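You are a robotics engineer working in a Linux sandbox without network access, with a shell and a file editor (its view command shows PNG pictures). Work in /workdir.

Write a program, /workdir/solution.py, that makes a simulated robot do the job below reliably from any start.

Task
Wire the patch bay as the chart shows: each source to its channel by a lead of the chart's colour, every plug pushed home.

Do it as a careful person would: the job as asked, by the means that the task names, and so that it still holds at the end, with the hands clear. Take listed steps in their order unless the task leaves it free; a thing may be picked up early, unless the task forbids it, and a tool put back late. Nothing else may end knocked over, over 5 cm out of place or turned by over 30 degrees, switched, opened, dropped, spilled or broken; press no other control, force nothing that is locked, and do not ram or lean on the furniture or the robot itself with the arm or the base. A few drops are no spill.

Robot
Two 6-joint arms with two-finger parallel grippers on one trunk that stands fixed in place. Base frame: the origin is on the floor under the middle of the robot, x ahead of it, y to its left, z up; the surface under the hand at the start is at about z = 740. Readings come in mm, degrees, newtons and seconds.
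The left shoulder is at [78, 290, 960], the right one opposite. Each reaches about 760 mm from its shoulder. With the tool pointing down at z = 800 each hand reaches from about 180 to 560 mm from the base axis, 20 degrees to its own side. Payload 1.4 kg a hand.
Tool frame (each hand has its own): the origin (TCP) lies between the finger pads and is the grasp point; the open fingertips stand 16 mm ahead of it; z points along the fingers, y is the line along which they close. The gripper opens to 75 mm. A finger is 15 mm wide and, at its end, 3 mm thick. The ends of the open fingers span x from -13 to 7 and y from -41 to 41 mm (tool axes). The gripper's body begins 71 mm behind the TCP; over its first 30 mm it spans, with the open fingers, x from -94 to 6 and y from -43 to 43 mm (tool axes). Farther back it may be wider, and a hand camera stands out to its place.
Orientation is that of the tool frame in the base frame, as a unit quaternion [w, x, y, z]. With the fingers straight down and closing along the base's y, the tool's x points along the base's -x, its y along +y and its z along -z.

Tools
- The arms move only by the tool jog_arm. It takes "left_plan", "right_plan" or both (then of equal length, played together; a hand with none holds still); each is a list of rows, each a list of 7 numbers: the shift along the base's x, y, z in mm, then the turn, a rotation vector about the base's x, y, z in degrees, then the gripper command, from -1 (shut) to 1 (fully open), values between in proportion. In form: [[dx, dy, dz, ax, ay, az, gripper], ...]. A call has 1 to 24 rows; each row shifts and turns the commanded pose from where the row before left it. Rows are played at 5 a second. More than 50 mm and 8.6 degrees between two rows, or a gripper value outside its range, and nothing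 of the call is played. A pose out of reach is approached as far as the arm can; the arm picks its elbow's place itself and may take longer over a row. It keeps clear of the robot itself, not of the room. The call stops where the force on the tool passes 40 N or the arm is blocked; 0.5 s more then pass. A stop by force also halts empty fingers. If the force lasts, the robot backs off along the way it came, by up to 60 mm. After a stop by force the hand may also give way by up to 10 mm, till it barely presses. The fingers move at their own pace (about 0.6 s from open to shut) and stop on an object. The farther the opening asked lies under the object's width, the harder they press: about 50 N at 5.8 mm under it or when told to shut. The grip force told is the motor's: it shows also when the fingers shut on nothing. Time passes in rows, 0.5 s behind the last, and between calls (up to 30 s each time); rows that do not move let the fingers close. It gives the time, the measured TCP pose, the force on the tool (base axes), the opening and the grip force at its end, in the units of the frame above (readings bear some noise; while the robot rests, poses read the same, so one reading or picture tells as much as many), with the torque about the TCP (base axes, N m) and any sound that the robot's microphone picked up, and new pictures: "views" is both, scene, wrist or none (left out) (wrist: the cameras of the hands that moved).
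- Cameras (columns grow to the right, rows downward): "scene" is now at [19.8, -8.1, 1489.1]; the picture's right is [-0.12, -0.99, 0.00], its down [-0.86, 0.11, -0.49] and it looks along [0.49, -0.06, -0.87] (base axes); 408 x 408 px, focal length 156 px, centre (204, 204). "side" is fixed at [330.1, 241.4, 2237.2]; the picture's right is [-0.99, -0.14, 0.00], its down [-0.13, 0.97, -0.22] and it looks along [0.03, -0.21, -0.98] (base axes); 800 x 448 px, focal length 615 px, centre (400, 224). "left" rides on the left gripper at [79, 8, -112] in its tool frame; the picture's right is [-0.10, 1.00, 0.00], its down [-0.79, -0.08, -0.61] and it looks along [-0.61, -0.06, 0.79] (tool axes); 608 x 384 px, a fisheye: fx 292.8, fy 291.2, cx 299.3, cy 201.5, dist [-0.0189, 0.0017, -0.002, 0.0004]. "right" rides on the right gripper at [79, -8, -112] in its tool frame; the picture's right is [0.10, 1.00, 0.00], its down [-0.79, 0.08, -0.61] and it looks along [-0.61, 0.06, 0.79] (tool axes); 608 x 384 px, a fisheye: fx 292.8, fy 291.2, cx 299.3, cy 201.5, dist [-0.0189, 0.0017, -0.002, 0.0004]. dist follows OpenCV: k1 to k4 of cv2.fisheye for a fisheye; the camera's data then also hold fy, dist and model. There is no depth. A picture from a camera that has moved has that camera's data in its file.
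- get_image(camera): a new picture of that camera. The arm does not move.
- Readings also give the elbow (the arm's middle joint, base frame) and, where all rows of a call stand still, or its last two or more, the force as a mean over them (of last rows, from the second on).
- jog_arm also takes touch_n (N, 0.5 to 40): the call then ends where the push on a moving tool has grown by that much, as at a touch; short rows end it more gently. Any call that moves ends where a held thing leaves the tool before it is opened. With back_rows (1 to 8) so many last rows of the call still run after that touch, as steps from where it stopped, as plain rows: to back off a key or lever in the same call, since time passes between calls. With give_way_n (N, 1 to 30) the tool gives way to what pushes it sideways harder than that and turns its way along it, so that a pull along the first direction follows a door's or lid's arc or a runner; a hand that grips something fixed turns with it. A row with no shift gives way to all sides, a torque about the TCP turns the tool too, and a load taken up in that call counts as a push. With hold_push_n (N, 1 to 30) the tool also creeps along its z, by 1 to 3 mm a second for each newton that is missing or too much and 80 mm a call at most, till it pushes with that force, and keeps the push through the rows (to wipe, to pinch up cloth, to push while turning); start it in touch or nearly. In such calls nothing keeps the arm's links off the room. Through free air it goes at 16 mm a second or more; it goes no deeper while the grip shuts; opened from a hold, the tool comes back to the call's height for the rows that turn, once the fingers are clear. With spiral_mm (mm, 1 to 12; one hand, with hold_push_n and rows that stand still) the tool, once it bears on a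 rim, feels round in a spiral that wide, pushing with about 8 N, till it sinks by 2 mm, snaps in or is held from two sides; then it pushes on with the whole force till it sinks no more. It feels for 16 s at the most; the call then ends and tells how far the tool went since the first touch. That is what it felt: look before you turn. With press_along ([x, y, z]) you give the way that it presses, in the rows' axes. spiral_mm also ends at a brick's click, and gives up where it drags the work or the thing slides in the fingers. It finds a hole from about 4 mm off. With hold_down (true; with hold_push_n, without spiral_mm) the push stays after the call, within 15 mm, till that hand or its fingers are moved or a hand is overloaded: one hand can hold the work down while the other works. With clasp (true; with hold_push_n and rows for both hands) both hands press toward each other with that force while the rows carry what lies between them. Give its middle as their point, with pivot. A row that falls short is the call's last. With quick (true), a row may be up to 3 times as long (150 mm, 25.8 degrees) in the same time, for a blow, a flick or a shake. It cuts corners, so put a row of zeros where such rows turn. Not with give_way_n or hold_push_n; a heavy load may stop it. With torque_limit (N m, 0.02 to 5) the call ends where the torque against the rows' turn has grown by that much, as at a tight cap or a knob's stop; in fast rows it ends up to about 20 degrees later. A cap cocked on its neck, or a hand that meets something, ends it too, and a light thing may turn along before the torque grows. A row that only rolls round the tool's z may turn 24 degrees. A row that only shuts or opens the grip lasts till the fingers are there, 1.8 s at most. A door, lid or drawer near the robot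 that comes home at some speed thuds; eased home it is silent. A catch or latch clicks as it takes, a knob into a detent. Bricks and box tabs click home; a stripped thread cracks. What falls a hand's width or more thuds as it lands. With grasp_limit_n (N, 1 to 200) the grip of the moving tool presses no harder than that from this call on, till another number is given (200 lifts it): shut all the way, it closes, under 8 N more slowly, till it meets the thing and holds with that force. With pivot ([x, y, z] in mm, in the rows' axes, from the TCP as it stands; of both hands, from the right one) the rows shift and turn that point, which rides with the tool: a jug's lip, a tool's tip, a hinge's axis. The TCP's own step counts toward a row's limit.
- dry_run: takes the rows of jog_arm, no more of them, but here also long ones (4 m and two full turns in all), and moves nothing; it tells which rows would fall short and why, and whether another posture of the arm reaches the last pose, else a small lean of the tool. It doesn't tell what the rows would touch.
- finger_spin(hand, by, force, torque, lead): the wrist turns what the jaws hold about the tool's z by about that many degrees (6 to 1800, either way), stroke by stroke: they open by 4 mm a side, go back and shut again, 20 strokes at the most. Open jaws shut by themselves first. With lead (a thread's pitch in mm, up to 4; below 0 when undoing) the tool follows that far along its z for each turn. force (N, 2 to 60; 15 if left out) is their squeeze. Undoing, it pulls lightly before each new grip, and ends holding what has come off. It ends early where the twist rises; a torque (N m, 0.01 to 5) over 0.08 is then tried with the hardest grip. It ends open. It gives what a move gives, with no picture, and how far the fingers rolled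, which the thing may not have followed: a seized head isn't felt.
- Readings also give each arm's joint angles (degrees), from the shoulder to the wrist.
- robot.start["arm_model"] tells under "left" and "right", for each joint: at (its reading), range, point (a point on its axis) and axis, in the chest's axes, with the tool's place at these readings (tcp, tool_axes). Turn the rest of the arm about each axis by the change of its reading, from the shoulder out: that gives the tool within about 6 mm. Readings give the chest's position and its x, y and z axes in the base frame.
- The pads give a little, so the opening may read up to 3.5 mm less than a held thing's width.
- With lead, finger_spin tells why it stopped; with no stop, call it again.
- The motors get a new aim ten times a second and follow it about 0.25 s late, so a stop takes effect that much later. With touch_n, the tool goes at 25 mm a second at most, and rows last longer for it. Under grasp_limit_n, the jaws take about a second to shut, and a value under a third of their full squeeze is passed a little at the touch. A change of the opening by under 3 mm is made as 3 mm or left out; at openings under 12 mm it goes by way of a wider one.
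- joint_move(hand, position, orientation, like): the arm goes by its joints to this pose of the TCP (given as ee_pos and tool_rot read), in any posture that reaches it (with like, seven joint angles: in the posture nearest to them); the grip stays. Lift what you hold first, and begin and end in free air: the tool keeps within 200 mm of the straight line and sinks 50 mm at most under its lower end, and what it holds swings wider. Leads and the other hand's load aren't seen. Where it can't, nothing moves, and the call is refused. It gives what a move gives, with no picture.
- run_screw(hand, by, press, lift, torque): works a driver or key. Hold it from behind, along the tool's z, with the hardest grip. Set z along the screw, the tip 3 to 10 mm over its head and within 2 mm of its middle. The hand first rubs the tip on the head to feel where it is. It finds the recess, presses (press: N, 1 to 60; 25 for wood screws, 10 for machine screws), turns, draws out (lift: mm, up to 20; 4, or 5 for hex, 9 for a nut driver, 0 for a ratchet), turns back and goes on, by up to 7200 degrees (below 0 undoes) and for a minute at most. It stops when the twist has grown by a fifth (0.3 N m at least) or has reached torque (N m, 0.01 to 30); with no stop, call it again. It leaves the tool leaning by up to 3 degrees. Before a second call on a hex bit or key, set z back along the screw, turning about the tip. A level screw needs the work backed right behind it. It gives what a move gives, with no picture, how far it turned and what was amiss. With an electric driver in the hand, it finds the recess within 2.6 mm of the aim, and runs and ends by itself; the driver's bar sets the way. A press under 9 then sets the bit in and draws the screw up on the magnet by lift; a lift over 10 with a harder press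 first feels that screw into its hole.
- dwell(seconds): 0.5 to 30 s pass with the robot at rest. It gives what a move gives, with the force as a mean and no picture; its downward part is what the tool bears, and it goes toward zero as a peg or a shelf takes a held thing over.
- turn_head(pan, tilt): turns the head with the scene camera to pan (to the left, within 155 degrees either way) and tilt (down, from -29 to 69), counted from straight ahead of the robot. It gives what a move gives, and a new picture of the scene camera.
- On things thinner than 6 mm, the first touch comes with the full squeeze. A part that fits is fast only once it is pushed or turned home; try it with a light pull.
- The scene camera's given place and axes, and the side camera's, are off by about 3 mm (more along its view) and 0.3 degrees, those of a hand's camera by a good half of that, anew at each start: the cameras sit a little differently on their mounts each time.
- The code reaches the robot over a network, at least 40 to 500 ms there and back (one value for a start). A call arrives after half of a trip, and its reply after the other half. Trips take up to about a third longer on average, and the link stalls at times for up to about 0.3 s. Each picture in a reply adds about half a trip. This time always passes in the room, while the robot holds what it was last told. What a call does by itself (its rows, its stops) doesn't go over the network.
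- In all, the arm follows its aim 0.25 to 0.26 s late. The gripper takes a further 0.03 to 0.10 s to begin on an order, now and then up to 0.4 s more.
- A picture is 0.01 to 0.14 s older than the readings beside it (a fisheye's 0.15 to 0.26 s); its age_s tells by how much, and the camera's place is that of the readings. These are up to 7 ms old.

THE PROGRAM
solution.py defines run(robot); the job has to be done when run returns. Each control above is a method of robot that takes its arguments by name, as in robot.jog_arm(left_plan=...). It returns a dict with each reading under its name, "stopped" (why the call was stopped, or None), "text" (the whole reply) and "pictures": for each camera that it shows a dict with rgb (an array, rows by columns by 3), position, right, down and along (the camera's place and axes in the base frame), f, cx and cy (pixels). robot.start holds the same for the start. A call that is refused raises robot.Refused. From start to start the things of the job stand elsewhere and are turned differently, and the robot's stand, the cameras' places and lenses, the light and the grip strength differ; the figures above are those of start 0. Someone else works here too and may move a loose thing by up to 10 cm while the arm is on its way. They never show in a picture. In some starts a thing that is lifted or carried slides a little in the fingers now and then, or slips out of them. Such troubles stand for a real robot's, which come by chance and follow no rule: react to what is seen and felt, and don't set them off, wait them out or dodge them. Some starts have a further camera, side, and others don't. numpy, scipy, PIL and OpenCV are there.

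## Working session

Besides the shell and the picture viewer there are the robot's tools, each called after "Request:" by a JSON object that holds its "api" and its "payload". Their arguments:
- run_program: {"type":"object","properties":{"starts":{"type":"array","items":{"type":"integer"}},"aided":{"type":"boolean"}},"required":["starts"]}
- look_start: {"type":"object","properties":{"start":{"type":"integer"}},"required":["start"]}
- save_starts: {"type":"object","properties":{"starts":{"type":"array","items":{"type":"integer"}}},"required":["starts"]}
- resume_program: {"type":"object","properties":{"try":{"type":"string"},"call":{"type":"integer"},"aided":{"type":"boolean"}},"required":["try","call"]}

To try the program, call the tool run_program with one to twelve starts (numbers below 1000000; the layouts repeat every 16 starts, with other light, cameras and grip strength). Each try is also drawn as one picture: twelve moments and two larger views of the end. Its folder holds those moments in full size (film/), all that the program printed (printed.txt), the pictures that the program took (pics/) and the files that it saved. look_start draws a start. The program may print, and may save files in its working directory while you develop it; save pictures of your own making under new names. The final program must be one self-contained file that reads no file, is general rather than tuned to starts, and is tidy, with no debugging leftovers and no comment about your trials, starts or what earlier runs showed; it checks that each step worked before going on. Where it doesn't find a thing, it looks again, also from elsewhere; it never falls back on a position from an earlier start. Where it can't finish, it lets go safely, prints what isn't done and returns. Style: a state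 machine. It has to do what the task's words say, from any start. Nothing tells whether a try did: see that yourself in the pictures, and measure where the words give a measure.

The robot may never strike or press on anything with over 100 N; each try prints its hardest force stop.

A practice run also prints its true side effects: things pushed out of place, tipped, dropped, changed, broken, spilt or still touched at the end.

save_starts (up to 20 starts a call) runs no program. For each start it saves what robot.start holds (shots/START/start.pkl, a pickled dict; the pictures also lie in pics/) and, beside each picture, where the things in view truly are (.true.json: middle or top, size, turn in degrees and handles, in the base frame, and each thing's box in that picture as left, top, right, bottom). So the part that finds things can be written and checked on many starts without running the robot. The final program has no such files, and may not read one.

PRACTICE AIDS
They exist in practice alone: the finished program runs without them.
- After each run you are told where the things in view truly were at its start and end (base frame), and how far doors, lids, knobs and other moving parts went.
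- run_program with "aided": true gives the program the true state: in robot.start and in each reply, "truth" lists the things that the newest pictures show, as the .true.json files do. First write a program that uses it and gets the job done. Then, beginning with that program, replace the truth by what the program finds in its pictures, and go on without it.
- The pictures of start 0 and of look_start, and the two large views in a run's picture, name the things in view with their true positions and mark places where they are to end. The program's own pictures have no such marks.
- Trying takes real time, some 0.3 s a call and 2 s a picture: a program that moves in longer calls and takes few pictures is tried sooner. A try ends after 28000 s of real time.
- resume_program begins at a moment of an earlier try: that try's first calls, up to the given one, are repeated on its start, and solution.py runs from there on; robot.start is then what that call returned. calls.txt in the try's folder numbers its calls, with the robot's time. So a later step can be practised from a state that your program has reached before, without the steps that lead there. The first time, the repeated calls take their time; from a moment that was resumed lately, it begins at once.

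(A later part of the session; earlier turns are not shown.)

```bash
cd /workdir; cat src/e_table.py src/f_chart.py src/g_grip.py
```

```text
# ---------------------------------------------------------------------------
# What lies on the table
# ---------------------------------------------------------------------------

def bay_hides(bay, eye, points):
    """Which points lie in, or from the eye behind, the bay and the plugs that stand out of it."""
    eye, points = bay.inverse(eye), bay.inverse(points)
    hidden = np.zeros(points.shape[:-1], bool)
    for low, high in (((0, -BAY_LENGTH / 2, -10), (400, BAY_LENGTH / 2, BAY_HEIGHT)),
                      ((-2 * PLUG_HALF, JACKS[-1, 1], ROW_HEIGHTS[1]), (0, JACKS[0, 1], ROW_HEIGHTS[0]))):
        ends = (np.array([low, high]) - eye) / (points - eye + 1e-6)[..., None, :]
        hidden |= ends.min(-2).max(-1) < np.minimum(ends.max(-2).min(-1), 1)
    return hidden


def table_shows(view, bay, points, slant=60.0):
    """Which points of the table the picture shows, and steeply enough."""
    steep = unit(view.camera.origin - points)[..., 2] > np.cos(np.radians(slant))
    return steep & view.clear(view.project(points)) & ~bay_hides(bay, view.camera.origin, points)


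def tint(view, colour):
    """How clearly each pixel has a lead's colour rather than the table's, from 0 to 1."""
    if "tint " + colour not in view.layers:
        layer = view.layer(colour)
        small = np.clip(cv2.resize(layer, None, fx=0.25, fy=0.25, interpolation=cv2.INTER_AREA) * 255, 12, 255)
        table = cv2.resize(cv2.medianBlur(small.astype(np.uint8), 21), layer.shape[::-1]) / np.float32(255)
        view.layers["tint " + colour] = np.clip((layer - table - 0.03) / 0.25, 0, 1)
    return view.layers["tint " + colour]


def strands(view, colour):
    """How clearly each pixel belongs to something narrow of a lead's colour, from 0 to 1."""
    if "strands " + colour not in view.layers:
        layer = view.layer(colour)
        around = cv2.medianBlur(np.clip(layer * 160 + 100, 0, 255).astype(np.uint8), 19) / np.float32(160) - 100 / 160
        contrast = np.minimum(layer - around - 0.02, 2 * layer + 0.25 * (colour == "blue"))
        view.layers["strands " + colour] = np.clip(contrast / 0.22, 0, 1) * view.layers["clear"]
    return view.layers["strands " + colour]


def lying_plug(view, guess, search=None):
    """Fit a plug that lies on the table."""
    return fit_plug(view, guess, np.cross(UP, guess.axis), (8, 8, 0.3, 15, 3), search)


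def boot_evidence(view, plug):
    """Above zero if the black boot and the cord show behind the plug rather than before it."""
    def darkest(sense):
        points = plug.centre + sense * np.outer([20.5, 23, 25.5], plug.axis)
        return np.log(sample(view.layer("grey"), view.project(points)).mean() + 10)

    def cord(sense):
        points = (plug.centre - 2 * UP + sense * np.array([33, 37, 41, 45])[:, None, None] * plug.axis
                  + np.outer(np.arange(-5, 6), np.cross(UP, plug.axis)))
        return sample(strands(view, plug.colour), view.project(points)).max(1).mean()

    return darkest(1) - darkest(-1) + 1.5 * (cord(-1) - cord(1))


def find_plugs(view, bay, slant=60.0):
    """The plugs that a picture shows lying on the table."""
    step, eye = 1.5, view.camera.origin
    reach = (eye[2] - TABLE_Z) * np.tan(np.radians(slant))
    xs, ys = np.arange(max(eye[0] - reach, 200), min(eye[0] + reach, 800), step), eye[1] + np.arange(-reach, reach, step)
    grid = np.stack(np.meshgrid(xs, ys, TABLE_Z + PLUG_RADIUS), -1)[:, :, 0]
    uv, shown = view.project(grid), table_shows(view, bay, grid, slant)
    x, y = np.meshgrid(*[np.arange(-18, 19) * step] * 2)
    yaws, plugs = np.arange(0, 180, 15), []
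    for colour in COLOURS:
        image, scores = sample(tint(view, colour), uv) * shown, []
        for c, s, _ in map(heading, yaws):
            along, across = np.abs(c * x + s * y), np.abs(c * y - s * x)
            body, ends = (along < 15) & (across < 5.5), (along > 19) & (along < 26) & (across < 6)
            scores.append(cv2.filter2D(image, -1, body / body.sum() - 0.3 * ends / ends.sum()))
        score, best = np.max(scores, 0), np.argmax(scores, 0)
        for _ in range(12):
            at = np.unravel_index(score.argmax(), score.shape)
            if score[at] < 0.45:
                break
            plug = Plug(colour, grid[at], heading(yaws[best[at]]))
            plug = lying_plug(view, plug)
            evidence = boot_evidence(view, plug)
            plug = lying_plug(view, Plug(colour, plug.centre, plug.axis * np.sign(evidence)))
            offset = grid - grid[at]
            along = offset @ heading(yaws[best[at]])
            score[(np.abs(along) < 26) & (np.sum(offset ** 2, -1) - along ** 2 < 11 ** 2)] = 0
            whole = table_shows(view, bay, plug.centre + np.outer([-20, 20], plug.axis), slant + 3).all()
            if whole and plug.quality > 0.6 and abs(evidence) > 0.25 and not any(plug.gap(other) < 10 for other in plugs):
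                plugs.append(plug)
    return plugs


def trace_cord(view, plug):
    """Follow a plug's cord over the table, as far as a cord is long."""
    step, bends = 9.0, np.arange(-36, 37, 6.0)
    own = strands(view, plug.colour)
    cover = 0.4 * np.max([strands(view, colour) for colour in COLOURS] + [1 - view.layers["clear"]], 0)
    image = cv2.GaussianBlur(np.maximum(own, cover), (0, 0), 0.7)
    paths, yaws, scores = plug.boot[None, None], np.array([plug.yaw + 180]), np.zeros(1)
    for count in range(int(CORD_LENGTH / step)):
        yaws = yaws[:, None] + bends
        stride = step * np.stack([np.cos(np.radians(yaws)), np.sin(np.radians(yaws)), 0 * yaws - 0.18 * (count < 3)], -1)
        points = paths[:, None, None, -1] + stride[:, :, None] * np.array([[0.33], [0.67], [1.0]])
        gains = sample(image, view.project(points)).mean(-1) - 0.25 * (bends / 36) ** 2
        scores, ends = (scores[:, None] + gains).ravel(), points[:, :, -1].reshape(-1, 3)
        order = np.argsort(-scores)[:400]
        _, distinct = np.unique(np.column_stack([ends[order, :2] // 3, yaws.ravel()[order] // 12]), axis=0, return_index=True)
        keep = order[np.sort(distinct)[:60]]
        paths = np.concatenate([paths[keep // len(bends)], ends[keep, None]], 1)
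        yaws, scores = yaws.ravel()[keep], scores[keep]
    return paths[0], sample(own, view.project(paths[0]))


class Lead:
    """A lead as it lies or will lie: its plugs on the table, points along its cord, and the jack that holds one end."""

    def __init__(self, colour, plugs, cord, jack=None, slant=0.0):
        self.colour, self.plugs, self.cord, self.jack, self.slant = colour, plugs, cord, jack, slant

    @property
    def plug_points(self):
        return np.reshape([np.linspace(plug.boot, plug.tip, 9) for plug in self.plugs], (-1, 3))

    @property
    def points(self):
        return np.vstack([self.cord, self.plug_points])

    def has(self, plug):
        return self.colour == plug.colour and any(plug.gap(own) < 28 for own in self.plugs)


def find_leads(view, bay):
    """The leads in a picture; a plug whose cord doesn't lead to another makes a lead by itself."""
    plugs = find_plugs(view, bay)
    traces = [trace_cord(view, plug) for plug in plugs]

    def miss(a, b):
        path, strength = traces[a]
        return np.linalg.norm(path[-3:] - plugs[b].boot, axis=1).min() + 60 * max(0.6 - strength.mean(), 0)

    def slant(members):
        return max(np.degrees(np.arccos(unit(view.camera.origin - plug.centre)[2])) for plug in members)

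    pairs = sorted((min(miss(a, b), miss(b, a)), a, b) for a, b in itertools.combinations(range(len(plugs)), 2)
                   if plugs[a].colour == plugs[b].colour)
    leads, free = [], set(range(len(plugs)))
    for distance, a, b in pairs:
        if distance < 32 and {a, b} <= free:
            free -= {a, b}
            members = [plugs[a], plugs[b]]
            leads.append(Lead(plugs[a].colour, members, traces[a if miss(a, b) < miss(b, a) else b][0], slant=slant(members)))
    for a in free:
        path, strength = traces[a]
        seen = np.argmax(np.cumsum(strength - 0.5)) + 1
        if seen >= 3:
            leads.append(Lead(plugs[a].colour, [plugs[a]], path[:seen], slant=slant([plugs[a]])))
    return leads


# ---------------------------------------------------------------------------
# The chart
# ---------------------------------------------------------------------------

Wire = collections.namedtuple("Wire", "source channel colour")


def dot_rows(dots, weights):
    """Straight, evenly spaced rows of one dot a column, best first, each from left to right."""
    rows = []
    for a, b in itertools.permutations(dots, 2):
        span = b - a
        pitch = np.linalg.norm(span) / (COLUMNS - 1)
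        if pitch < 20 or span[0] < 4 * abs(span[1]):
            continue
        along, across = ((dots - a) @ np.array([unit(span), unit(span)[::-1] * [1, -1]]).T).T
        places = np.arange(COLUMNS)[:, None]
        for bow in (-0.024, -0.012, 0.0, 0.012, 0.024):
            distance = np.hypot(along - pitch * (places + bow * places * (COLUMNS - 1 - places)), 2 * across)
            if distance.min(1).max() < 0.2 * pitch:
                rows.append((weights[distance.argmin(1)].min(), tuple(distance.argmin(1))))
    return [dots[list(row)] for _, row in sorted(set(rows), reverse=True)]


def read_chart(view, bay):
    """The chart's wires, or None if it can't be read."""
    y, z = np.meshgrid(np.arange(400, -400, -1.25), np.arange(480, 80, -1.25))
    uv = view.project(bay(np.stack([0 * y + 200, y, z], -1)))
    light = sample(view.rgb.max(-1).astype(np.float32), uv)
    paper = cv2.GaussianBlur(cv2.dilate(light, np.ones((21, 21))), (0, 0), 5) + 10
    solid = cv2.GaussianBlur(cv2.erode(1 - light / paper, cv2.getStructuringElement(cv2.MORPH_ELLIPSE, (5, 5))), (0, 0), 1.5)
    spot = (solid - cv2.GaussianBlur(solid, (0, 0), 6)) * view.clear(uv)
    rows, columns = np.nonzero((spot == cv2.dilate(spot, np.ones((11, 11)))) & (spot > 0.15))
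    order = np.argsort(-spot[rows, columns])[:70]
    dots = np.column_stack([columns, rows])[order].astype(float)
    tints = [sample(np.clip(view.layer(colour) / 0.3, 0, 1), uv) for colour in COLOURS]
    shares = np.linspace(0.15, 0.85, 24)[:, None]
    for upper, lower in itertools.permutations(dot_rows(dots, spot[rows, columns][order])[:4], 2):
        if np.min(lower[:, 1] - upper[:, 1]) < 20:
            continue
        lines = upper[:, None, None] + shares * (lower[None, :, None] - upper[:, None, None])
        inked = np.array([sample(image, lines) for image in tints])
        own = inked.mean(-1)
        score = np.minimum(inked.max(0).mean(-1), 1.5 * own.max(0))
        sources, channels = linear_sum_assignment(-score)
        if score[sources, channels].min() > 0.6:
            return [Wire(int(source), COLUMNS + int(channel), COLOURS[own[:, source, channel].argmax()])
                    for source, channel in zip(sources, channels)]
    return None


# ---------------------------------------------------------------------------
# Grips, and the room that a hand needs
# ---------------------------------------------------------------------------

PLUGGING_TILT = 42.0                # the hand leans back over the cord, so that it can push
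FINGER_ENDS = np.array([(x, y, 16.0) for x in (-13, 7) for y in (-10, 10)])
HAND = np.array(
    [(x, side * half, z) for side in (-1, 0, 1) for z, half, front, back in (
        (16, 17, -13, 7), (-15, 26, -42, 7), (-48, 38, -73, 7), (-71, 45, -94, 6), (-110, 52, -94, 6), (-200, 52, -94, 0))
     for x in np.linspace(front, back, 4)]
    + [(x, y, z) for x in (40, 75, 103) for y in (-32, 0, 32) for z in (-135, -95)], float)


class Grip:
    """How the hand stands to a plug that lies on the table; with a swing, the plug turns as the fingers shut."""

    def __init__(self, tilt, roll, swing):
        self.tilt, self.roll, self.swing = tilt, roll, swing
        self.askew = abs(wrap(2 * swing) / 2)
        self.opening = 14 + 14 / np.cos(np.radians(self.askew)) + 20 * np.tan(np.radians(self.askew))
        self.cost = (roll / 12) ** 2 + (self.askew / 18) ** 2
        axes = attitude(swing, tilt, roll)
        depth = ((FINGER_ENDS @ axes.T)[:, 2].min() + PLUG_RADIUS) / np.cos(np.radians(roll))
        ahead = np.array([9, 3, 7]) @ np.cos(np.radians([90 - tilt, tilt, swing]))
        self.tool = Frame(-turn([0, 0, swing]) @ turn([roll, 0, 0]) @ [ahead, 0, depth], axes)

    def on(self, plug):
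        return Frame(plug.centre, turn([0, 0, plug.yaw])) @ self.tool

    def held(self, colour):
        """Where the plug will sit in the tool's frame."""
        return Plug(colour, np.zeros(3), heading(self.swing + 180 * (abs(self.swing) > 90))).moved(self.tool.inverse)


SWINGS = (0, 10, -10, 20, -20, 30, -30)
PLUGGING_GRIPS = sorted((Grip(PLUGGING_TILT, roll, swing) for roll in (0, 7, -7, 14, -14) for swing in SWINGS),
                        key=lambda grip: grip.cost)
PLAIN_GRIPS = sorted((Grip(tilt, roll, wrap(swing + flip)) for tilt in (20, 5, 35) for flip in (0, 180)
                      for roll in (0, 10, -10, 20, -20, 30, -30) for swing in SWINGS + (40, -40)), key=lambda grip: grip.cost)


def pose_for(held, goal):
    """The tool pose that brings a held plug to a goal, with the fingers side by side."""
    def axes(axis, side):
        side = unit(side - axis * (side @ axis))
        return np.column_stack([axis, side, np.cross(axis, side)])

    rotation = max((axes(goal.axis, sense * np.cross(UP, goal.axis)) @ axes(held.axis, np.array([0.0, 1, 0])).T
                    for sense in (1, -1)), key=lambda rotation: -rotation[2, 2])
    return Frame(goal.centre - rotation @ held.centre, rotation)


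def hanging_tip(held, axes):
    """Where, from the TCP, the tip of a held lead's other plug hangs."""
    radius, leaving = 55.0, -axes @ held.axis
    rise = np.arcsin(leaving[2])
    drop = CORD_LENGTH + radius * (np.cos(rise) - np.pi / 2 - rise) + BOOT_LENGTH + 2 * PLUG_HALF + PIN_LENGTH
    return axes @ held.boot + radius * (1 + leaving[2]) * unit(leaving * [1, 1, 0]) - drop * UP


def cord_between(first, second):
    """Points along a cord that joins two plugs in one bow."""
    t = np.linspace(0, 1, 28)[:, None]
    for handle in range(210, 0, -10):
        inner = [(plug.boot - handle * plug.axis) * [1, 1, 0] + TABLE_Z * UP for plug in (first, second)]
        curve = (1 - t) ** 3 * first.boot + 3 * t * (1 - t) * ((1 - t) * inner[0] + t * inner[1]) + t ** 3 * second.boot
        if np.linalg.norm(np.diff(curve, axis=0), axis=1).sum() < CORD_LENGTH:
            break
    return curve


def box_clearance(points, boxes):
    """How far points keep from boxes (pairs of corners); below zero inside."""
    beyond = np.maximum(boxes[:, 0] - points[..., None, :], points[..., None, :] - boxes[:, 1])
    return np.where(beyond.max(-1) > 0, np.linalg.norm(np.maximum(beyond, 0), axis=-1), beyond.max(-1)).min(-1)


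def finger_clearance(plug, grip, points):
    """How far points on the table keep from the place where the open fingers come down."""
    local = (points - plug.centre) @ turn([0, 0, plug.yaw + grip.swing])
    half = grip.opening / 2 + 4
    return box_clearance(local, np.array([[[-18, -half, -50], [12, half, 50]]])).min(initial=99.0)
```

```bash
cd /workdir; cat src/h_cell.py src/i_fitter.py
```

```text
# ---------------------------------------------------------------------------
# The work place: both arms, and what they have seen of it
# ---------------------------------------------------------------------------

class Cell:
    """Moves the arms about without hitting anything and keeps track of the bay."""

    SAFE_Z = TABLE_Z + 165.0
    # Camera places in the bay's frame, where along the front each looks, and the hand's roll.
    BAY_VIEWS = {
        "right": (((-200, -130, 165), -110, 0), ((-230, -270, 220), -40, 12), ((-250, 40, 300), -70, -12),
                  ((-200, 90, 165), 100, 0)),
        "left": (((-230, 320, 220), 80, -12), ((-230, 370, 180), 60, 8), ((-250, 210, 300), 130, 12),
                 ((-200, 150, 165), 110, 0))}

    def __init__(self, robot):
        self.left, self.right = Arm(robot, "left"), Arm(robot, "right")
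        self.left.fellow, self.right.fellow = self.arms = (self.right, self.left)
        self.panel = Panel()
        self.bay = Frame([480.0, -100.0, TABLE_Z], np.eye(3))
        self.aside = set()
        self.leads = []             # what lies on the table
        self.filled = {}            # the colour of the plug in each jack that has one

    def obstacles(self, jacks=()):
        """Boxes, in the bay's frame, round the bay, the chart, the plugs in their jacks and those to come."""
        boxes = [((0, -BAY_LENGTH / 2, -20), (BAY_DEPTH, BAY_LENGTH / 2, BAY_HEIGHT)),
                 ((125, -218, -20), (380, 240, 170)), ((180, -218, -20), (380, 240, 345))]
        return np.array(boxes + [((-62, y - 8, -20), (0, y + 8, z + 8)) for _, y, z in JACKS[[*self.filled, *jacks]]], float)

    def hand_clearance(self, pose, jacks=()):
        """How far a hand in a pose keeps from the obstacles."""
        return box_clearance((self.bay.inverse @ pose)(HAND), self.obstacles(jacks)).min()

    def travel(self, arm, pose, height=SAFE_Z, alone=True, **options):
        """Go to a pose over the top of things, and round the front of the chart."""
        if alone:
            self.step_aside(arm.fellow)
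        self.aside.discard(arm.hand)

        def exit_from(end):
            x, y, z = end.origin
            limit = self.bay([-40, 0, 0])[0]
            return [Frame([stop, y, max(z, height)], end.axes) for stop in ([x, limit] if x > limit else [x])]

        near = np.linalg.norm((pose.origin - arm.pose.origin)[:2]) < 60
        stops = exit_from(arm.pose)[:1] + exit_from(pose)[:1] if near else exit_from(arm.pose) + exit_from(pose)[::-1]
        arm.move(*stops, pose, **options)
        arm.trim(0.0, 3.5)

    @staticmethod
    def rest_pose(arm):
        return Frame([300, arm.side * 480, 1010], attitude(arm.side * 15, 15))

    def step_aside(self, arm):
        if arm.hand not in self.aside:
            self.travel(arm, self.rest_pose(arm), alone=False, rest=0)
            self.aside.add(arm.hand)

    @staticmethod
    def gaze(camera, target, roll=0.0):
        """A tool pose that puts the camera at a place and shows the target just clear of the fingertips."""
        ray = np.asarray(target, float) - camera
        axes = attitude(yaw_of(ray), np.degrees(np.arctan2(np.hypot(*ray[:2]), -ray[2])) - 17.0, roll)
        return Frame(camera - axes @ CAMERA, axes)

    def look_from(self, arm, pose):
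        """A picture from a pose, with the fingers shut; None if the pose is out of reach."""
        if arm.solve(pose) is None:
            return None
        self.travel(arm, pose, look=True, opening=1.0)
        return arm.view

    def find_bay(self):
        """Look for the bay's front from several places until both its ends show."""
        for arm, y, z in ((self.right, -130, 980), (self.right, -250, 1020), (self.left, 60, 1000), (self.right, -60, 900)):
            view = self.look_from(arm, self.gaze(np.array([215.0, y, z]), [480, y, TABLE_Z + 40]))
            if view is None:
                continue
            guesses = self.panel.search(view, Frame([480, y, TABLE_Z], np.eye(3)), range(-120, 121, 15),
                                        range(-20, 21, 5), (-5, -2.5, 0, 2.5, 5), (42, 240))
            bay, agreeing = self.panel.best_fit(view, guesses[:6])
            columns = np.round([patch[1] / JACK_PITCH - 0.5 for patch in self.panel.patches])[agreeing]
            if len(agreeing) >= 12 and columns.min() <= 0 and columns.max() >= COLUMNS - 1:
                self.bay = upright(bay)
                return
        raise Setback("the patch bay wasn't found")

    def calibrate(self):
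        """Look at the bay from many poses, to learn its front and the arms' true joint angles."""
        sightings, views = [], []
        for arm in self.arms:
            for camera, along, roll in self.BAY_VIEWS[arm.hand]:
                view = self.look_from(arm, self.gaze(self.bay(camera), self.bay([0, along, 50]), roll))
                if view is None:
                    continue
                guesses = self.panel.search(view, self.bay, range(-30, 31, 15), (-6, -3, 0, 3, 6), (-4, -2, 0, 2, 4), (42, 60))
                bay, agreeing = self.panel.best_fit(view, guesses[:4])
                if len(agreeing) >= 8:
                    sightings.append((arm, arm.joints - arm.offsets, arm.pose.inverse @ bay))
                    views.append((view, bay))
        if min(sum(sighting[0] is arm for sighting in sightings) for arm in self.arms) < 2:
            raise Setback("the bay's front showed in too few pictures")
        self.bay, misses = calibrate(self.arms, sightings, self.bay)
        if np.median(misses) > 8 or np.sum(misses > 20) > 1:
            raise Setback("the pictures of the bay disagree")
        self.panel.learn([pair for pair, miss in zip(views, misses) if miss < 20])
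        return misses

    def chart_views(self):
        for arm, camera in ((self.right, (-170, -20, 400)), (self.right, (-130, -110, 370)), (self.left, (-150, 190, 400))):
            view = self.look_from(arm, self.gaze(self.bay(camera), self.bay([200, 0, 260])))
            if view is not None:
                yield view

    def survey(self, point, arm=None, yaw=0.0, height=310.0):
        """Look at the table round a point, as steeply from above as an arm allows, and note what lies there."""
        arms = sorted(self.arms, key=lambda other: (other is not arm, -other.side * point[1]))
        for tilts, arm, share in itertools.product(((-10, -5, 0, 5), (10, 15, 20, 25, 30)), arms, (0.0, 0.5, 1.0)):
            for tilt in tilts:
                facing = yaw + share * (arm.radial(point) - yaw)
                camera = point * [1, 1, 0] + (TABLE_Z + height) * UP - height * np.tan(np.radians(tilt + 16)) * heading(facing)
                axes = attitude(facing, tilt)
                pose = Frame(camera - axes @ CAMERA, axes)
                if self.hand_clearance(pose) > 30 and self.look_from(arm, pose) is not None:
                    self.note(arm.view)
                    return

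    def note(self, view):
        """Bring the list of leads up to date with a picture."""
        def missing(plug):
            around = plug.centre + 35 * np.array([heading(yaw) for yaw in range(0, 360, 45)])
            return table_shows(view, self.bay, around, 48.0).all() and not any(lead.has(plug) for lead in seen)

        seen = [lead for lead in find_leads(view, self.bay) if lead.slant < 52]
        self.leads = [lead for lead in self.leads if lead.jack is not None or not any(map(missing, lead.plugs))]
        for lead in seen:
            same = [old for old in self.leads if old not in seen and any(map(old.has, lead.plugs))]
            if not any(old.jack is not None or len(old.plugs) > len(lead.plugs) or old.slant + 12 < lead.slant > 40
                       for old in same):
                self.leads = [old for old in self.leads if old not in same] + [lead]

    def half_plugged(self, jack, plug):
        """The lead that runs from a jack to a plug on the table."""
        return Lead(plug.colour, [plug], cord_between(plug, jack_plug(self.bay, jack, plug.colour)), jack)

    def loop(self, wire):
        """The lead of a finished wire."""
        return Lead(wire.colour, [], cord_between(*(jack_plug(self.bay, jack, wire.colour) for jack in wire[:2])))


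# ---------------------------------------------------------------------------
# Handling the leads
# ---------------------------------------------------------------------------

class Fitter(Cell):
    """Picks plugs up, carries and lays their leads, and pushes them into the jacks."""

    LANE = -125.0                   # bay x along which leads are carried and laid
    HOME_DEPTH = 28.0               # a pin that shows deeper than this is home
    FORCES = (15.0, 21.0, 24.0, 24.0) + (28.0,) * 5
    HOLD_FORCE = 28.0
    NUDGES = ((0, 0), (0, 0), (0, 2.5), (0, -2.5), (2.5, 0), (-2.5, 0))

    def __init__(self, robot):
        super().__init__(robot)
        self.seen_bay = self.bay    # as the working hand's last picture shows it
        self.holder = None          # the arm that is at the bay's top
        self.depths = {}            # how deep each plug was last seen in its jack

    # -- picking up and putting down

    @staticmethod
    def hover(pose):
        return pose.nudged(45 * UP + 10 * np.cross(pose.axes[:, 1], UP))

    def pick(self, arm, plug, grip, raised):
        """Take a plug from the table, or from the cords on which it may lie raised, and lift it a little."""
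        self.travel(arm, self.hover(grip.on(plug)), look=True, opening=grip.opening)
        for reach in (18, 9, 9):
            guess = Plug(plug.colour, [*plug.centre[:2], TABLE_Z + PLUG_RADIUS + 2 * raised], heading(plug.yaw))
            shifts = np.arange(-reach, reach + 1, 1.5)
            found = fit_plug(arm.view, guess, np.cross(UP, guess.axis), (14, 14, 1.2 + 2 * raised, 14, 1.5 + 3 * raised),
                             (shifts[::2], shifts, (0,), (-14, -7, 0, 7, 14), (0,)))
            if found.quality < 0.55:
                raise Setback(f"the {plug.colour} plug isn't where it was")
            surprise, plug = found.gap(plug) + abs(wrap(found.yaw - plug.yaw)), found
            if surprise < 18:
                break
            arm.move(self.hover(grip.on(plug)), look=True)
        pose = grip.on(plug)
        arm.settle(pose.nudged(15 * UP), -UP, run=10, rest=0)
        arm.move(pose.nudged(-4 * UP), speed=12, rest=0)
        arm.play([arm.reading], rest=0)
        arm.grip(0.0)
        if grip.askew and arm.width > 13.2:
            arm.grip(arm.width + 8)
            arm.grip(0.0)
        if not 10.0 < arm.width < 14.5:
            arm.grip(grip.opening)
            raise Setback(f"the fingers didn't close on the {plug.colour} plug alone")
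        arm.gripped = arm.held = grip.held(plug.colour)
        arm.follow(pose.nudged(40 * UP), speed=20, rest=0)

    def see_held(self, arm):
        """Find the plug between the fingers in the newest picture."""
        found = fit_plug(arm.view.placed(arm.mount), arm.gripped, np.array([0.0, 1.0, 0.0]), (3, 3, 3, 0.7, 7),
                         ((-6, 0, 6), np.arange(-4, 5), np.arange(-7, 8), (0,), np.arange(-15, 16, 3)))
        if arm.width < 9 or found.quality < 0.38:
            raise Setback(f"the {found.colour} plug doesn't show between the fingers")
        arm.held = found

    def put_down(self, arm, spot):
        """Set the held plug on the table and let go."""
        pose = pose_for(arm.held, spot)
        arm.move(pose.nudged(25 * UP), pose.nudged(-3 * UP), speed=15, rest=0)
        arm.held = None
        arm.play([arm.reading], rest=0)
        arm.grip(26.0)
        arm.follow(pose.nudged(45 * UP), speed=25, rest=0)

    # -- carrying

    @staticmethod
    def hanging(arm, held, point, height):
        """A pose in which the lead's other plug hangs with its tip at a height over a point, or None."""
        for tilt in (55, 42, 68, 30):
            axes = attitude(arm.radial(point), tilt)
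            pose = Frame(point * [1, 1, 0] + (TABLE_Z + height) * UP - hanging_tip(held, axes), axes)
            if arm.room(pose) > 0:
                return pose
        return None

    def carry(self, arm, start, goal):
        """Lift the held lead clear of the table and take it round the bay to hang over a point."""
        x, y, _ = self.bay.inverse(start)
        first = np.array([min(x, 20), y if x < -40 else np.sign(y) * max(abs(y), BAY_LENGTH / 2 + 80), 0])
        last = self.bay.inverse(goal)
        corners = [first]
        if abs(first[1] - last[1]) > 60:
            corners.append([min(self.LANE, first[0]), first[1], 0])
        corners = self.bay(corners + [last])
        poses = [arm.pose.nudged(max(TABLE_Z + 130 - arm.pose.origin[2], 0) * UP)]
        for a, b in zip(corners, corners[1:]):
            for point in np.linspace(a, b, int(np.linalg.norm(b - a) / 70) + 2)[:-1]:
                poses += list(filter(None, (self.hanging(arm, arm.held, point, height) for height in (60, 40, 20, -10))))[:1]
        end = self.hanging(arm, arm.held, goal, 25)
        if end is None:
            raise Setback(f"the {arm.hand} arm can't lift the lead there")
        arm.move(*poses, end, speed=30, rest=5)

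    @staticmethod
    def lay(arm, landing, end, **options):
        """Lower a hanging lead so that its other plug tips over into the landing; then go on to a pose."""
        touching = arm.pose.nudged(-25 * UP)
        arm.move(touching, touching.nudged(-45 * landing.axis - 45 * UP), end, speed=18, **options)

    def bring(self, arm, end, **options):
        """Take a plug whose lead is in a jack already along the lane to a pose."""
        middle = self.bay.inverse((arm.pose.origin + end.origin) / 2)
        middle = self.bay([min(middle[0], self.LANE + 10), middle[1], max(middle[2], 100)])
        arm.move(Frame(middle, attitude(*(angles_of(arm.pose.axes) + angles_of(end.axes)) / 2)), end, speed=22, **options)

    # -- plugging in

    def over_jack(self, held, jack):
        """The pose from which the hand looks at the jack before it goes down to it."""
        plug = jack_plug(self.bay, jack, held.colour, -28)
        return pose_for(held, plug).nudged((TABLE_Z + 135 - plug.centre[2]) * UP)

    def see_bay(self, arm, anew=False):
        """Find the bay in the newest picture."""
        bay, agreeing = (None, ()) if anew else self.panel.fit(arm.view, self.seen_bay)
        if len(agreeing) < 12:
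            bay = self.panel.locate(arm.view, self.bay if anew else self.seen_bay)
        if bay is None:
            raise Setback("the bay's front doesn't show")
        self.seen_bay = bay
        if anew and gap(upright(bay), self.bay)[0] > 12:
            self.bay = upright(bay)

    def tip_place(self, arm, jack):
        """Where the held plug's tip is from the jack's mouth, in the bay's axes."""
        self.see_bay(arm)
        self.see_held(arm)
        return self.seen_bay.inverse(arm.pose(arm.held.tip)) - JACKS[jack]

    def at_jack(self, held, jack, depth, offset=np.zeros(3)):
        return pose_for(held, jack_plug(self.seen_bay, jack, held.colour, depth)).nudged(self.seen_bay.axes @ offset)

    def enter(self, arm, jack):
        """From over a jack, bring the pin into its mouth."""
        self.see_bay(arm, anew=True)
        self.see_held(arm)
        lower = self.at_jack(arm.held, jack, -22)
        arm.move(lower.nudged((arm.pose.origin[2] - lower.origin[2]) * UP), lower, speed=20, rest=0)
        for nudge in self.NUDGES:
            offset = np.array([0, *nudge])
            for _ in range(5):
                arm.settle(self.at_jack(arm.held, jack, -5, offset), self.seen_bay.axes[:, 0], look=True)
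                miss = self.tip_place(arm, jack) - offset - [-5, 0, 0]
                askew = np.linalg.norm(np.cross(arm.pose.axes @ arm.held.axis, self.seen_bay.axes[:, 0]))
                if np.hypot(*miss[1:]) < 1.3 and abs(miss[0]) < 4 and askew < 0.04:
                    break
            inward = self.seen_bay.axes[:, 0]
            arm.play([arm.aim + step * arm.way(inward) for step in np.linspace(0, 10 - miss[0], 5)[1:]], rest=0)
            arm.press(6.0 * inward, arm.pose(arm.held.tip), advance=7, look=True)
            depth, *aside = self.tip_place(arm, jack)
            if depth > 7.5 and np.hypot(*aside) < 2.5:
                self.depths[jack] = depth
                return
            arm.relax(rest=0)
        raise Setback(f"the plug didn't find {jack_name(jack)}")

    def hold_pose(self, arm, jack, beside):
        """A pose in which a hand can press on the bay's top while the other pushes from the pose `beside`, or None.

        The robot keeps its arms' aims apart, so these must be clear of each other as well as the arms.
        """
        pusher, options = arm.fellow, []
        joints = pusher.chain.solve(beside)
        give = pusher.give(joints, 26 * self.bay.axes[:, 0])
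        bones, aimed = pusher.skeleton(joints), np.vstack([pusher.skeleton(joints + share * give) for share in (0.3, 0.65, 1)])
        for y, yaw, tilt in itertools.product(np.linspace(-190, 190, 20), (-90, -65, -40), (10, 25, 40)):
            away = arm.side * (y - JACKS[jack, 1])
            if away > 0:
                options.append((abs(away - 110) / 100 + tilt / 60 + (yaw + 90) / 100, y, arm.side * yaw, tilt))
        for _, y, yaw, tilt in sorted(options):
            axes = self.bay.axes @ attitude(yaw, tilt)
            pose = Frame(self.bay([BAY_DEPTH / 2, y, BAY_HEIGHT]) - axes @ [0, 0, 17], axes)
            if arm.room(pose) > 2 and arm.room(pose.nudged(45 * UP)) > 0:
                joints = arm.chain.solve(pose)
                pressing = joints + arm.give(joints, -self.HOLD_FORCE * UP)
                if cdist(arm.skeleton(joints), bones).min() > 112 and cdist(arm.skeleton(pressing), aimed).min() > 92:
                    return pose
        return None

    def hold_bay(self, arm, jack):
        """Press on the bay's top, so that it stays put while the other hand pushes."""
        beside = arm.fellow.pose
        pose = (self.hold_pose(arm, jack, beside)
                or self.hold_pose(arm, jack, pose_for(PLUGGING_GRIPS[0].held("red"), jack_plug(self.bay, jack, "red", 12))))
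        if pose is None:
            raise Setback("no hand can hold the bay")
        self.aside.discard(arm.hand)
        self.holder = arm
        arm.move(pose.nudged(self.bay.axes @ [-30, arm.side * 110, 90]), pose.nudged(40 * UP), opening=1.0, rest=0)
        arm.move(pose.nudged(-5 * UP), speed=15, rest=0)
        arm.press(-self.HOLD_FORCE * UP, arm.pose([0, 0, 17]), advance=1)

    def let_go_bay(self):
        arm, self.holder = self.holder, None
        arm.relax(rest=0)
        arm.move(arm.pose.nudged(40 * UP), self.rest_pose(arm), rest=0)
        self.aside.add(arm.hand)

    def seat(self, arm, jack):
        """Push the entered plug home, harder and harder, and once more when it seems to be there."""
        self.hold_bay(arm.fellow, jack)
        last = 0.0
        for force in self.FORCES:
            arm.press(force * self.seen_bay.axes[:, 0], arm.pose(arm.held.tip), advance=4, wiggle=2.5, look=True)
            self.depths[jack] = depth = self.tip_place(arm, jack)[0]
            if last > self.HOME_DEPTH and depth < last + 1.5:
                break
            last = depth
        arm.relax()
        self.let_go_bay()

    def release(self, arm):
        """Let go of a plug in its jack and draw back to look at it."""
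        arm.held = None
        arm.grip(23.0)
        back = -self.seen_bay.axes[:, 0]
        arm.follow(arm.pose.nudged(14 * UP + 5 * back), arm.pose.nudged(70 * UP + 20 * back), speed=20, look=True)

    def depth_seen(self, view, jack, colour):
        """How deep a picture shows a plug in its jack: zero if the jack is empty, None if it doesn't show."""
        bay = self.seen_bay
        if jack in self.panel.matches(view, bay, 2)[2]:
            return 0.0
        found = fit_plug(view, jack_plug(bay, jack, colour), bay.axes[:, 1], (12, 0.7, 0.7, 1.5, 1.5),
                         (np.arange(-24, 3, 2), (0,), (0,), (0,), (0,)))
        return float(bay.inverse(found.tip)[0]) if found.quality > 0.55 else None

    def regrip(self, arm, jack, colour, depth):
        """From over it, take hold again of a plug that is part of the way in its jack."""
        held = PLUGGING_GRIPS[0].held(colour)
        pose = self.at_jack(held, jack, depth - 2)
        arm.settle(pose.nudged(25 * UP), -UP, look=True, opening=26.0)
        self.see_bay(arm)
        arm.settle(self.at_jack(held, jack, depth - 2), -UP, run=15)
        arm.grip(0.0, look=True)
        arm.gripped = arm.held = held
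        self.tip_place(arm, jack)
```

```bash
cd /workdir; cat src/j_plan.py
```

```text
# ---------------------------------------------------------------------------
# Planning
# ---------------------------------------------------------------------------

Hold = collections.namedtuple("Hold", "cost arm plug grip")
Move = collections.namedtuple("Move", "cost lead jack takers hold landing")
NO_HOLD = Hold(np.inf, None, None, None)


def cheapest(options, default=None):
    return min(options, key=lambda option: option[0], default=default)


def nearness(a, b, reach):
    """From 0, for sets of points that keep `reach` apart as seen from above, to 1 where they touch."""
    return 1 - cdist(a[:, :2], b[:, :2]).min(initial=reach) / reach


def clash(new, old):
    """What it costs to lay one lead where another lies: plugs get buried, lie on cords or can be mixed up."""
    plugs, others = new.plug_points, old.plug_points
    return (6 * nearness(np.vstack([new.cord, plugs]), others, 32) + 2.5 * nearness(plugs, old.cord, 30)
            + bool(old.plugs) * (4 if old.jack is None else 1.5) * nearness(new.cord, old.cord, 15)
            + 3 * (new.colour == old.colour) * nearness(plugs, others, 90))


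class Planner(Fitter):
    """Chooses the next move.

    A plug in a source's jack bars the way to the channel beneath, so each lead goes into its
    channel first, and its other plug lies on the table until the channel under its source is filled.
    """

    # Where that plug comes to lie: its centre from the channel's jack, and its yaw.
    LANDINGS = ((-135, 95, 60), (-135, 160, 72), (-125, 235, 88))
    SHIFT_COST = 6.0
    BEAM = 1500

    def __init__(self, robot):
        super().__init__(robot)
        self.chart = []
        self.dropped = set()        # wires that have been given up
        self.table = None           # the outline of where things have been seen to lie
        self.failures = []          # holds that didn't work
        self.reaches = {}

    @property
    def wires_left(self):
        return [wire for wire in self.chart if wire.source not in self.filled and wire not in self.dropped]

    @property
    def loops(self):
        return [self.loop(wire) for wire in self.chart if wire.source in self.filled]

    def loose(self, colour):
        """The loose leads of a colour, the surest first."""
        leads = [lead for lead in self.leads if lead.colour == colour and lead.jack is None]
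        return sorted((lead for lead in leads if len(lead.plugs) == 2 or lead.plugs[0].quality > 0.7 and len(lead.cord) > 8),
                      key=lambda lead: -sum(plug.quality for plug in lead.plugs))

    def wanted(self, colour):
        return sum(wire.colour == colour and wire.channel not in self.filled for wire in self.wires_left)

    def note_table(self):
        corners = self.bay([(x, y, 0) for x in (-140, BAY_DEPTH) for y in (-BAY_LENGTH / 2, BAY_LENGTH / 2)])
        self.table = ConvexHull(np.vstack([corners] + [lead.points for lead in self.leads if len(lead.plugs) == 2])[:, :2])

    def brink(self, lead):
        """What it costs to lay a lead's plugs beyond where the table is known to be."""
        beyond = lead.plug_points[:, :2] @ self.table.equations[:, :2].T + self.table.equations[:, 2]
        return (max(beyond.max(), 0) / 15) ** 2

    # -- what the arms can do

    def takers(self, jack):
        """The arms that can plug a jack while the other holds the bay."""
        key = (jack, tuple(self.bay.origin))
        if key not in self.reaches:
            held = PLUGGING_GRIPS[0].held("red")
            poses = [self.over_jack(held, jack)] + [pose_for(held, jack_plug(self.bay, jack, "red", depth)) for depth in (-22, 30, 12)]
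            rooms = {arm: min(map(arm.room, poses)) for arm in self.arms}
            able = [arm for arm in self.arms if rooms[arm] > 0 and self.hold_pose(arm.fellow, jack, poses[-1])]
            self.reaches[key] = [arm for arm in able if rooms[arm] > 5] or able
        return self.reaches[key]

    def surroundings(self, plug):
        """Points of the other plugs and the cords round a plug."""
        parts = [np.zeros((0, 3))]
        for lead in self.leads + self.loops:
            parts.append(lead.cord[np.linalg.norm(lead.cord - plug.boot, axis=1) > 25] if plug in lead.plugs else lead.cord)
            parts += [np.linspace(other.boot, other.tip, 12) + side * np.cross(UP, other.axis)
                      for other in lead.plugs if other is not plug for side in (-5, 5)]
        points = np.vstack(parts)
        return points[np.linalg.norm((points - plug.centre)[:, :2], axis=1) < 70]

    def best_hold(self, arm, plug, grips, around=np.zeros((0, 3))):
        """The best of some grips for a plug on the table."""
        best = NO_HOLD
        for grip in grips:
            if grip.cost >= best.cost:
                break
            pose = grip.on(plug)
            room = arm.room(pose)
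            if room < 2 or arm.room(self.hover(pose)) < 0 or self.hand_clearance(pose) < 6:
                continue
            cost = grip.cost + max(1 - room / 10, 0) + 2 * np.clip(1 - finger_clearance(plug, grip, around) / 6, 0, 1.5)
            cost += sum(0.7 + 1.5 * (old.grip is grip) for old in self.failures if old.arm is arm and old.plug.gap(plug) < 25)
            best = cheapest([best, Hold(cost, arm, plug, grip)])
        return best

    def holds(self, lead):
        """For each arm, the best way to take a lead so that it can be plugged in."""
        around = {plug: self.surroundings(plug) for plug in lead.plugs}
        return {arm: cheapest((self.best_hold(arm, plug, PLUGGING_GRIPS, around[plug]) for plug in lead.plugs), NO_HOLD)
                for arm in self.arms}

    # -- the order of work

    def landings(self, wire):
        """Ways in which a lead may lie when one plug is in the wire's channel."""
        for (x, y, yaw), side in itertools.product(self.LANDINGS, (1, -1)):
            centre = self.bay([x, JACKS[wire.channel, 1] + side * y, PLUG_RADIUS])
            yield self.half_plugged(wire.channel, Plug(wire.colour, centre, self.bay.axes @ heading(side * yaw)))

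    def move(self, lead, holds, jack, takers, landing=None, extra=0.0):
        """The move that brings a lead to a jack; without a hold, the lead must be shifted for the takers first."""
        hold = cheapest((holds[arm] for arm in takers), NO_HOLD)
        if hold.cost > self.SHIFT_COST:
            return Move(self.SHIFT_COST + extra + 50 * (not takers), lead, jack, takers, None, landing)
        return Move(hold.cost + extra, lead, jack, takers, hold, landing)

    def options(self):
        """All moves that may come up, each with what it uses up, what bars it and what it leaves on the table."""
        wires, held, options, stock = self.wires_left, PLUGGING_GRIPS[0].held("red"), [], {}
        for colour in COLOURS:
            known = self.loose(colour)
            known = known[:max(sum(len(lead.plugs) == 2 for lead in known), self.wanted(colour))]
            unknown = [Lead(colour, [], np.zeros((0, 3))) for _ in range(self.wanted(colour) - len(known))]
            stock[colour] = {lead: self.holds(lead) for lead in known + unknown}
        for wire in wires:
            bars, loop = [other for other in wires if other.channel == wire.source + COLUMNS], self.loop(wire)
            for half in [lead for lead in self.leads if lead.jack == wire.channel]:
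                options.append((self.move(half, self.holds(half), wire.source, self.takers(wire.source)), [half], bars, loop))
            for half in [] if wire.channel in self.filled else self.landings(wire):
                plug = half.plugs[0]
                swung = [Plug(plug.colour, plug.centre, heading(plug.yaw + swing)) for swing in (-15, 15)]
                cost = np.mean([min([self.best_hold(arm, plug, PLUGGING_GRIPS).cost for arm in self.takers(wire.source)]
                                    + [self.SHIFT_COST]) for plug in swung])
                options.append((Move(0.0, half, wire.source, None, None, None), [half], bars, loop))
                takers = [arm for arm in self.takers(wire.channel) if self.hanging(arm, held, plug.tip, 35)]
                for lead, holds in stock[wire.colour].items():
                    extra = cost + self.brink(half) + 2 * (len(lead.plugs) == 1)
                    options.append((self.move(lead, holds, wire.channel, takers, plug, extra), [wire, lead], [], half))
        present = [lead for leads in stock.values() for lead in leads] + self.loops
        present += [lead for lead in self.leads if lead.jack is not None]
        return options, present + [wire for wire in wires if wire.channel not in self.filled]

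    def next_move(self):
        """The first move of the cheapest order that a beam search finds, or None if there is none."""
        options, present = self.options()
        if not options:
            return None
        things = list(dict.fromkeys(present + [left for *_, left in options]))
        uses, bars, leaves = (np.array([[thing in group for thing in things] for group in groups], np.float32)
                              for groups in zip(*[(used, barred, [left]) for _, used, barred, left in options]))
        clashes = {new: [clash(new, old) + 0.3 * (None not in (new.jack, old.jack)) if isinstance(old, Lead) else 0.0
                         for old in things] for new in {left for *_, left in options}}
        prices = np.array([clashes[left] for *_, left in options], np.float32) * (1 - uses)
        laid = np.array([isinstance(thing, Lead) and not thing.plugs for thing in things])
        prices += 0.4 * np.outer([move.hold is None and move.landing is not None for move, *_ in options], laid)
        base = np.array([move.cost for move, *_ in options])
        states = np.array([[thing in present for thing in things]], np.float32)
        costs, firsts = np.zeros(1), None
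        while True:
            rows, columns = np.nonzero((states @ uses.T == uses.sum(1)) & (states @ bars.T == 0))
            if not len(rows):
                return None if firsts is None else options[firsts[0]][0]
            totals = costs[rows] + base[columns] + (states @ prices.T)[rows, columns]
            order = np.argsort(totals, kind="stable")[:6 * self.BEAM]
            following = states[rows[order]] - uses[columns[order]] + leaves[columns[order]]
            keep = np.sort(np.unique(np.packbits(following > 0, axis=1), axis=0, return_index=True)[1])[:self.BEAM]
            firsts = columns[order[keep]] if firsts is None else firsts[rows[order[keep]]]
            states, costs = following[keep], totals[order[keep]]

    # -- shifting a lead to where it can be taken

    def spots(self, lead, takers):
        """Ways to lay a lead along the lane, best first, in which the takers can pick up its first plug."""
        others, spots = [other for other in self.leads + self.loops if other is not lead], []
        for x, y, yaw in itertools.product((-150, -125, -100), range(-420, 421, 30), range(-120, 121, 20)):
            plug = Plug(lead.colour, self.bay([x, y, PLUG_RADIUS]), self.bay.axes @ heading(yaw))
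            if lead.jack is not None:
                laid = self.half_plugged(lead.jack, plug)
                if plug.gap(jack_plug(self.bay, lead.jack, lead.colour)) > 220:
                    continue
            elif abs(yaw) >= 40:
                back = -np.sign(yaw)
                last = Plug(lead.colour, self.bay([self.LANE + 10, y + back * 290, PLUG_RADIUS]), back * self.bay.axes[:, 1])
                laid = Lead(lead.colour, [plug, last], cord_between(plug, last))
            else:
                continue
            pose = PLUGGING_GRIPS[0].on(plug)
            room = max(min(arm.room(pose), arm.room(self.hover(pose))) for arm in takers)
            if room > 3 and self.hand_clearance(pose) > 12:
                alone = Lead(lead.colour, [plug], np.zeros((0, 3)))
                cost = sum(clash(alone, other) + 0.25 * clash(laid, other) for other in others)
                spots.append((cost + self.brink(laid) + 2 * max(1 - room / 15, 0), laid))
        return sorted(spots, key=lambda spot: spot[0])

    def best_spot(self, arm, held, spots):
        """The first of the spots that an arm can serve with a plug held so."""
        for cost, laid in spots:
            pose = pose_for(held, laid.plugs[0])
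            if (min(arm.room(pose), arm.room(pose.nudged(45 * UP))) > 3 and self.hand_clearance(pose) > 12
                    and all(self.hanging(arm, held, last.tip, 35) for last in laid.plugs[1:])):
                return cost, laid
        return np.inf, None

    def hold_for_shift(self, lead, takers):
        """The best way to take a lead so that it can be laid down again for the takers."""
        spots, holds = self.spots(lead, takers), []
        for arm, plug, flipped in itertools.product(self.arms, lead.plugs, (False, True)):
            grips = [grip for grip in PLAIN_GRIPS if (abs(grip.swing) > 90) == flipped]
            hold = self.best_hold(arm, plug, grips, self.surroundings(plug))
            if hold.grip:
                holds.append(hold._replace(cost=hold.cost + self.best_spot(arm, hold.grip.held(lead.colour), spots)[0]))
        return cheapest(holds, NO_HOLD)
```

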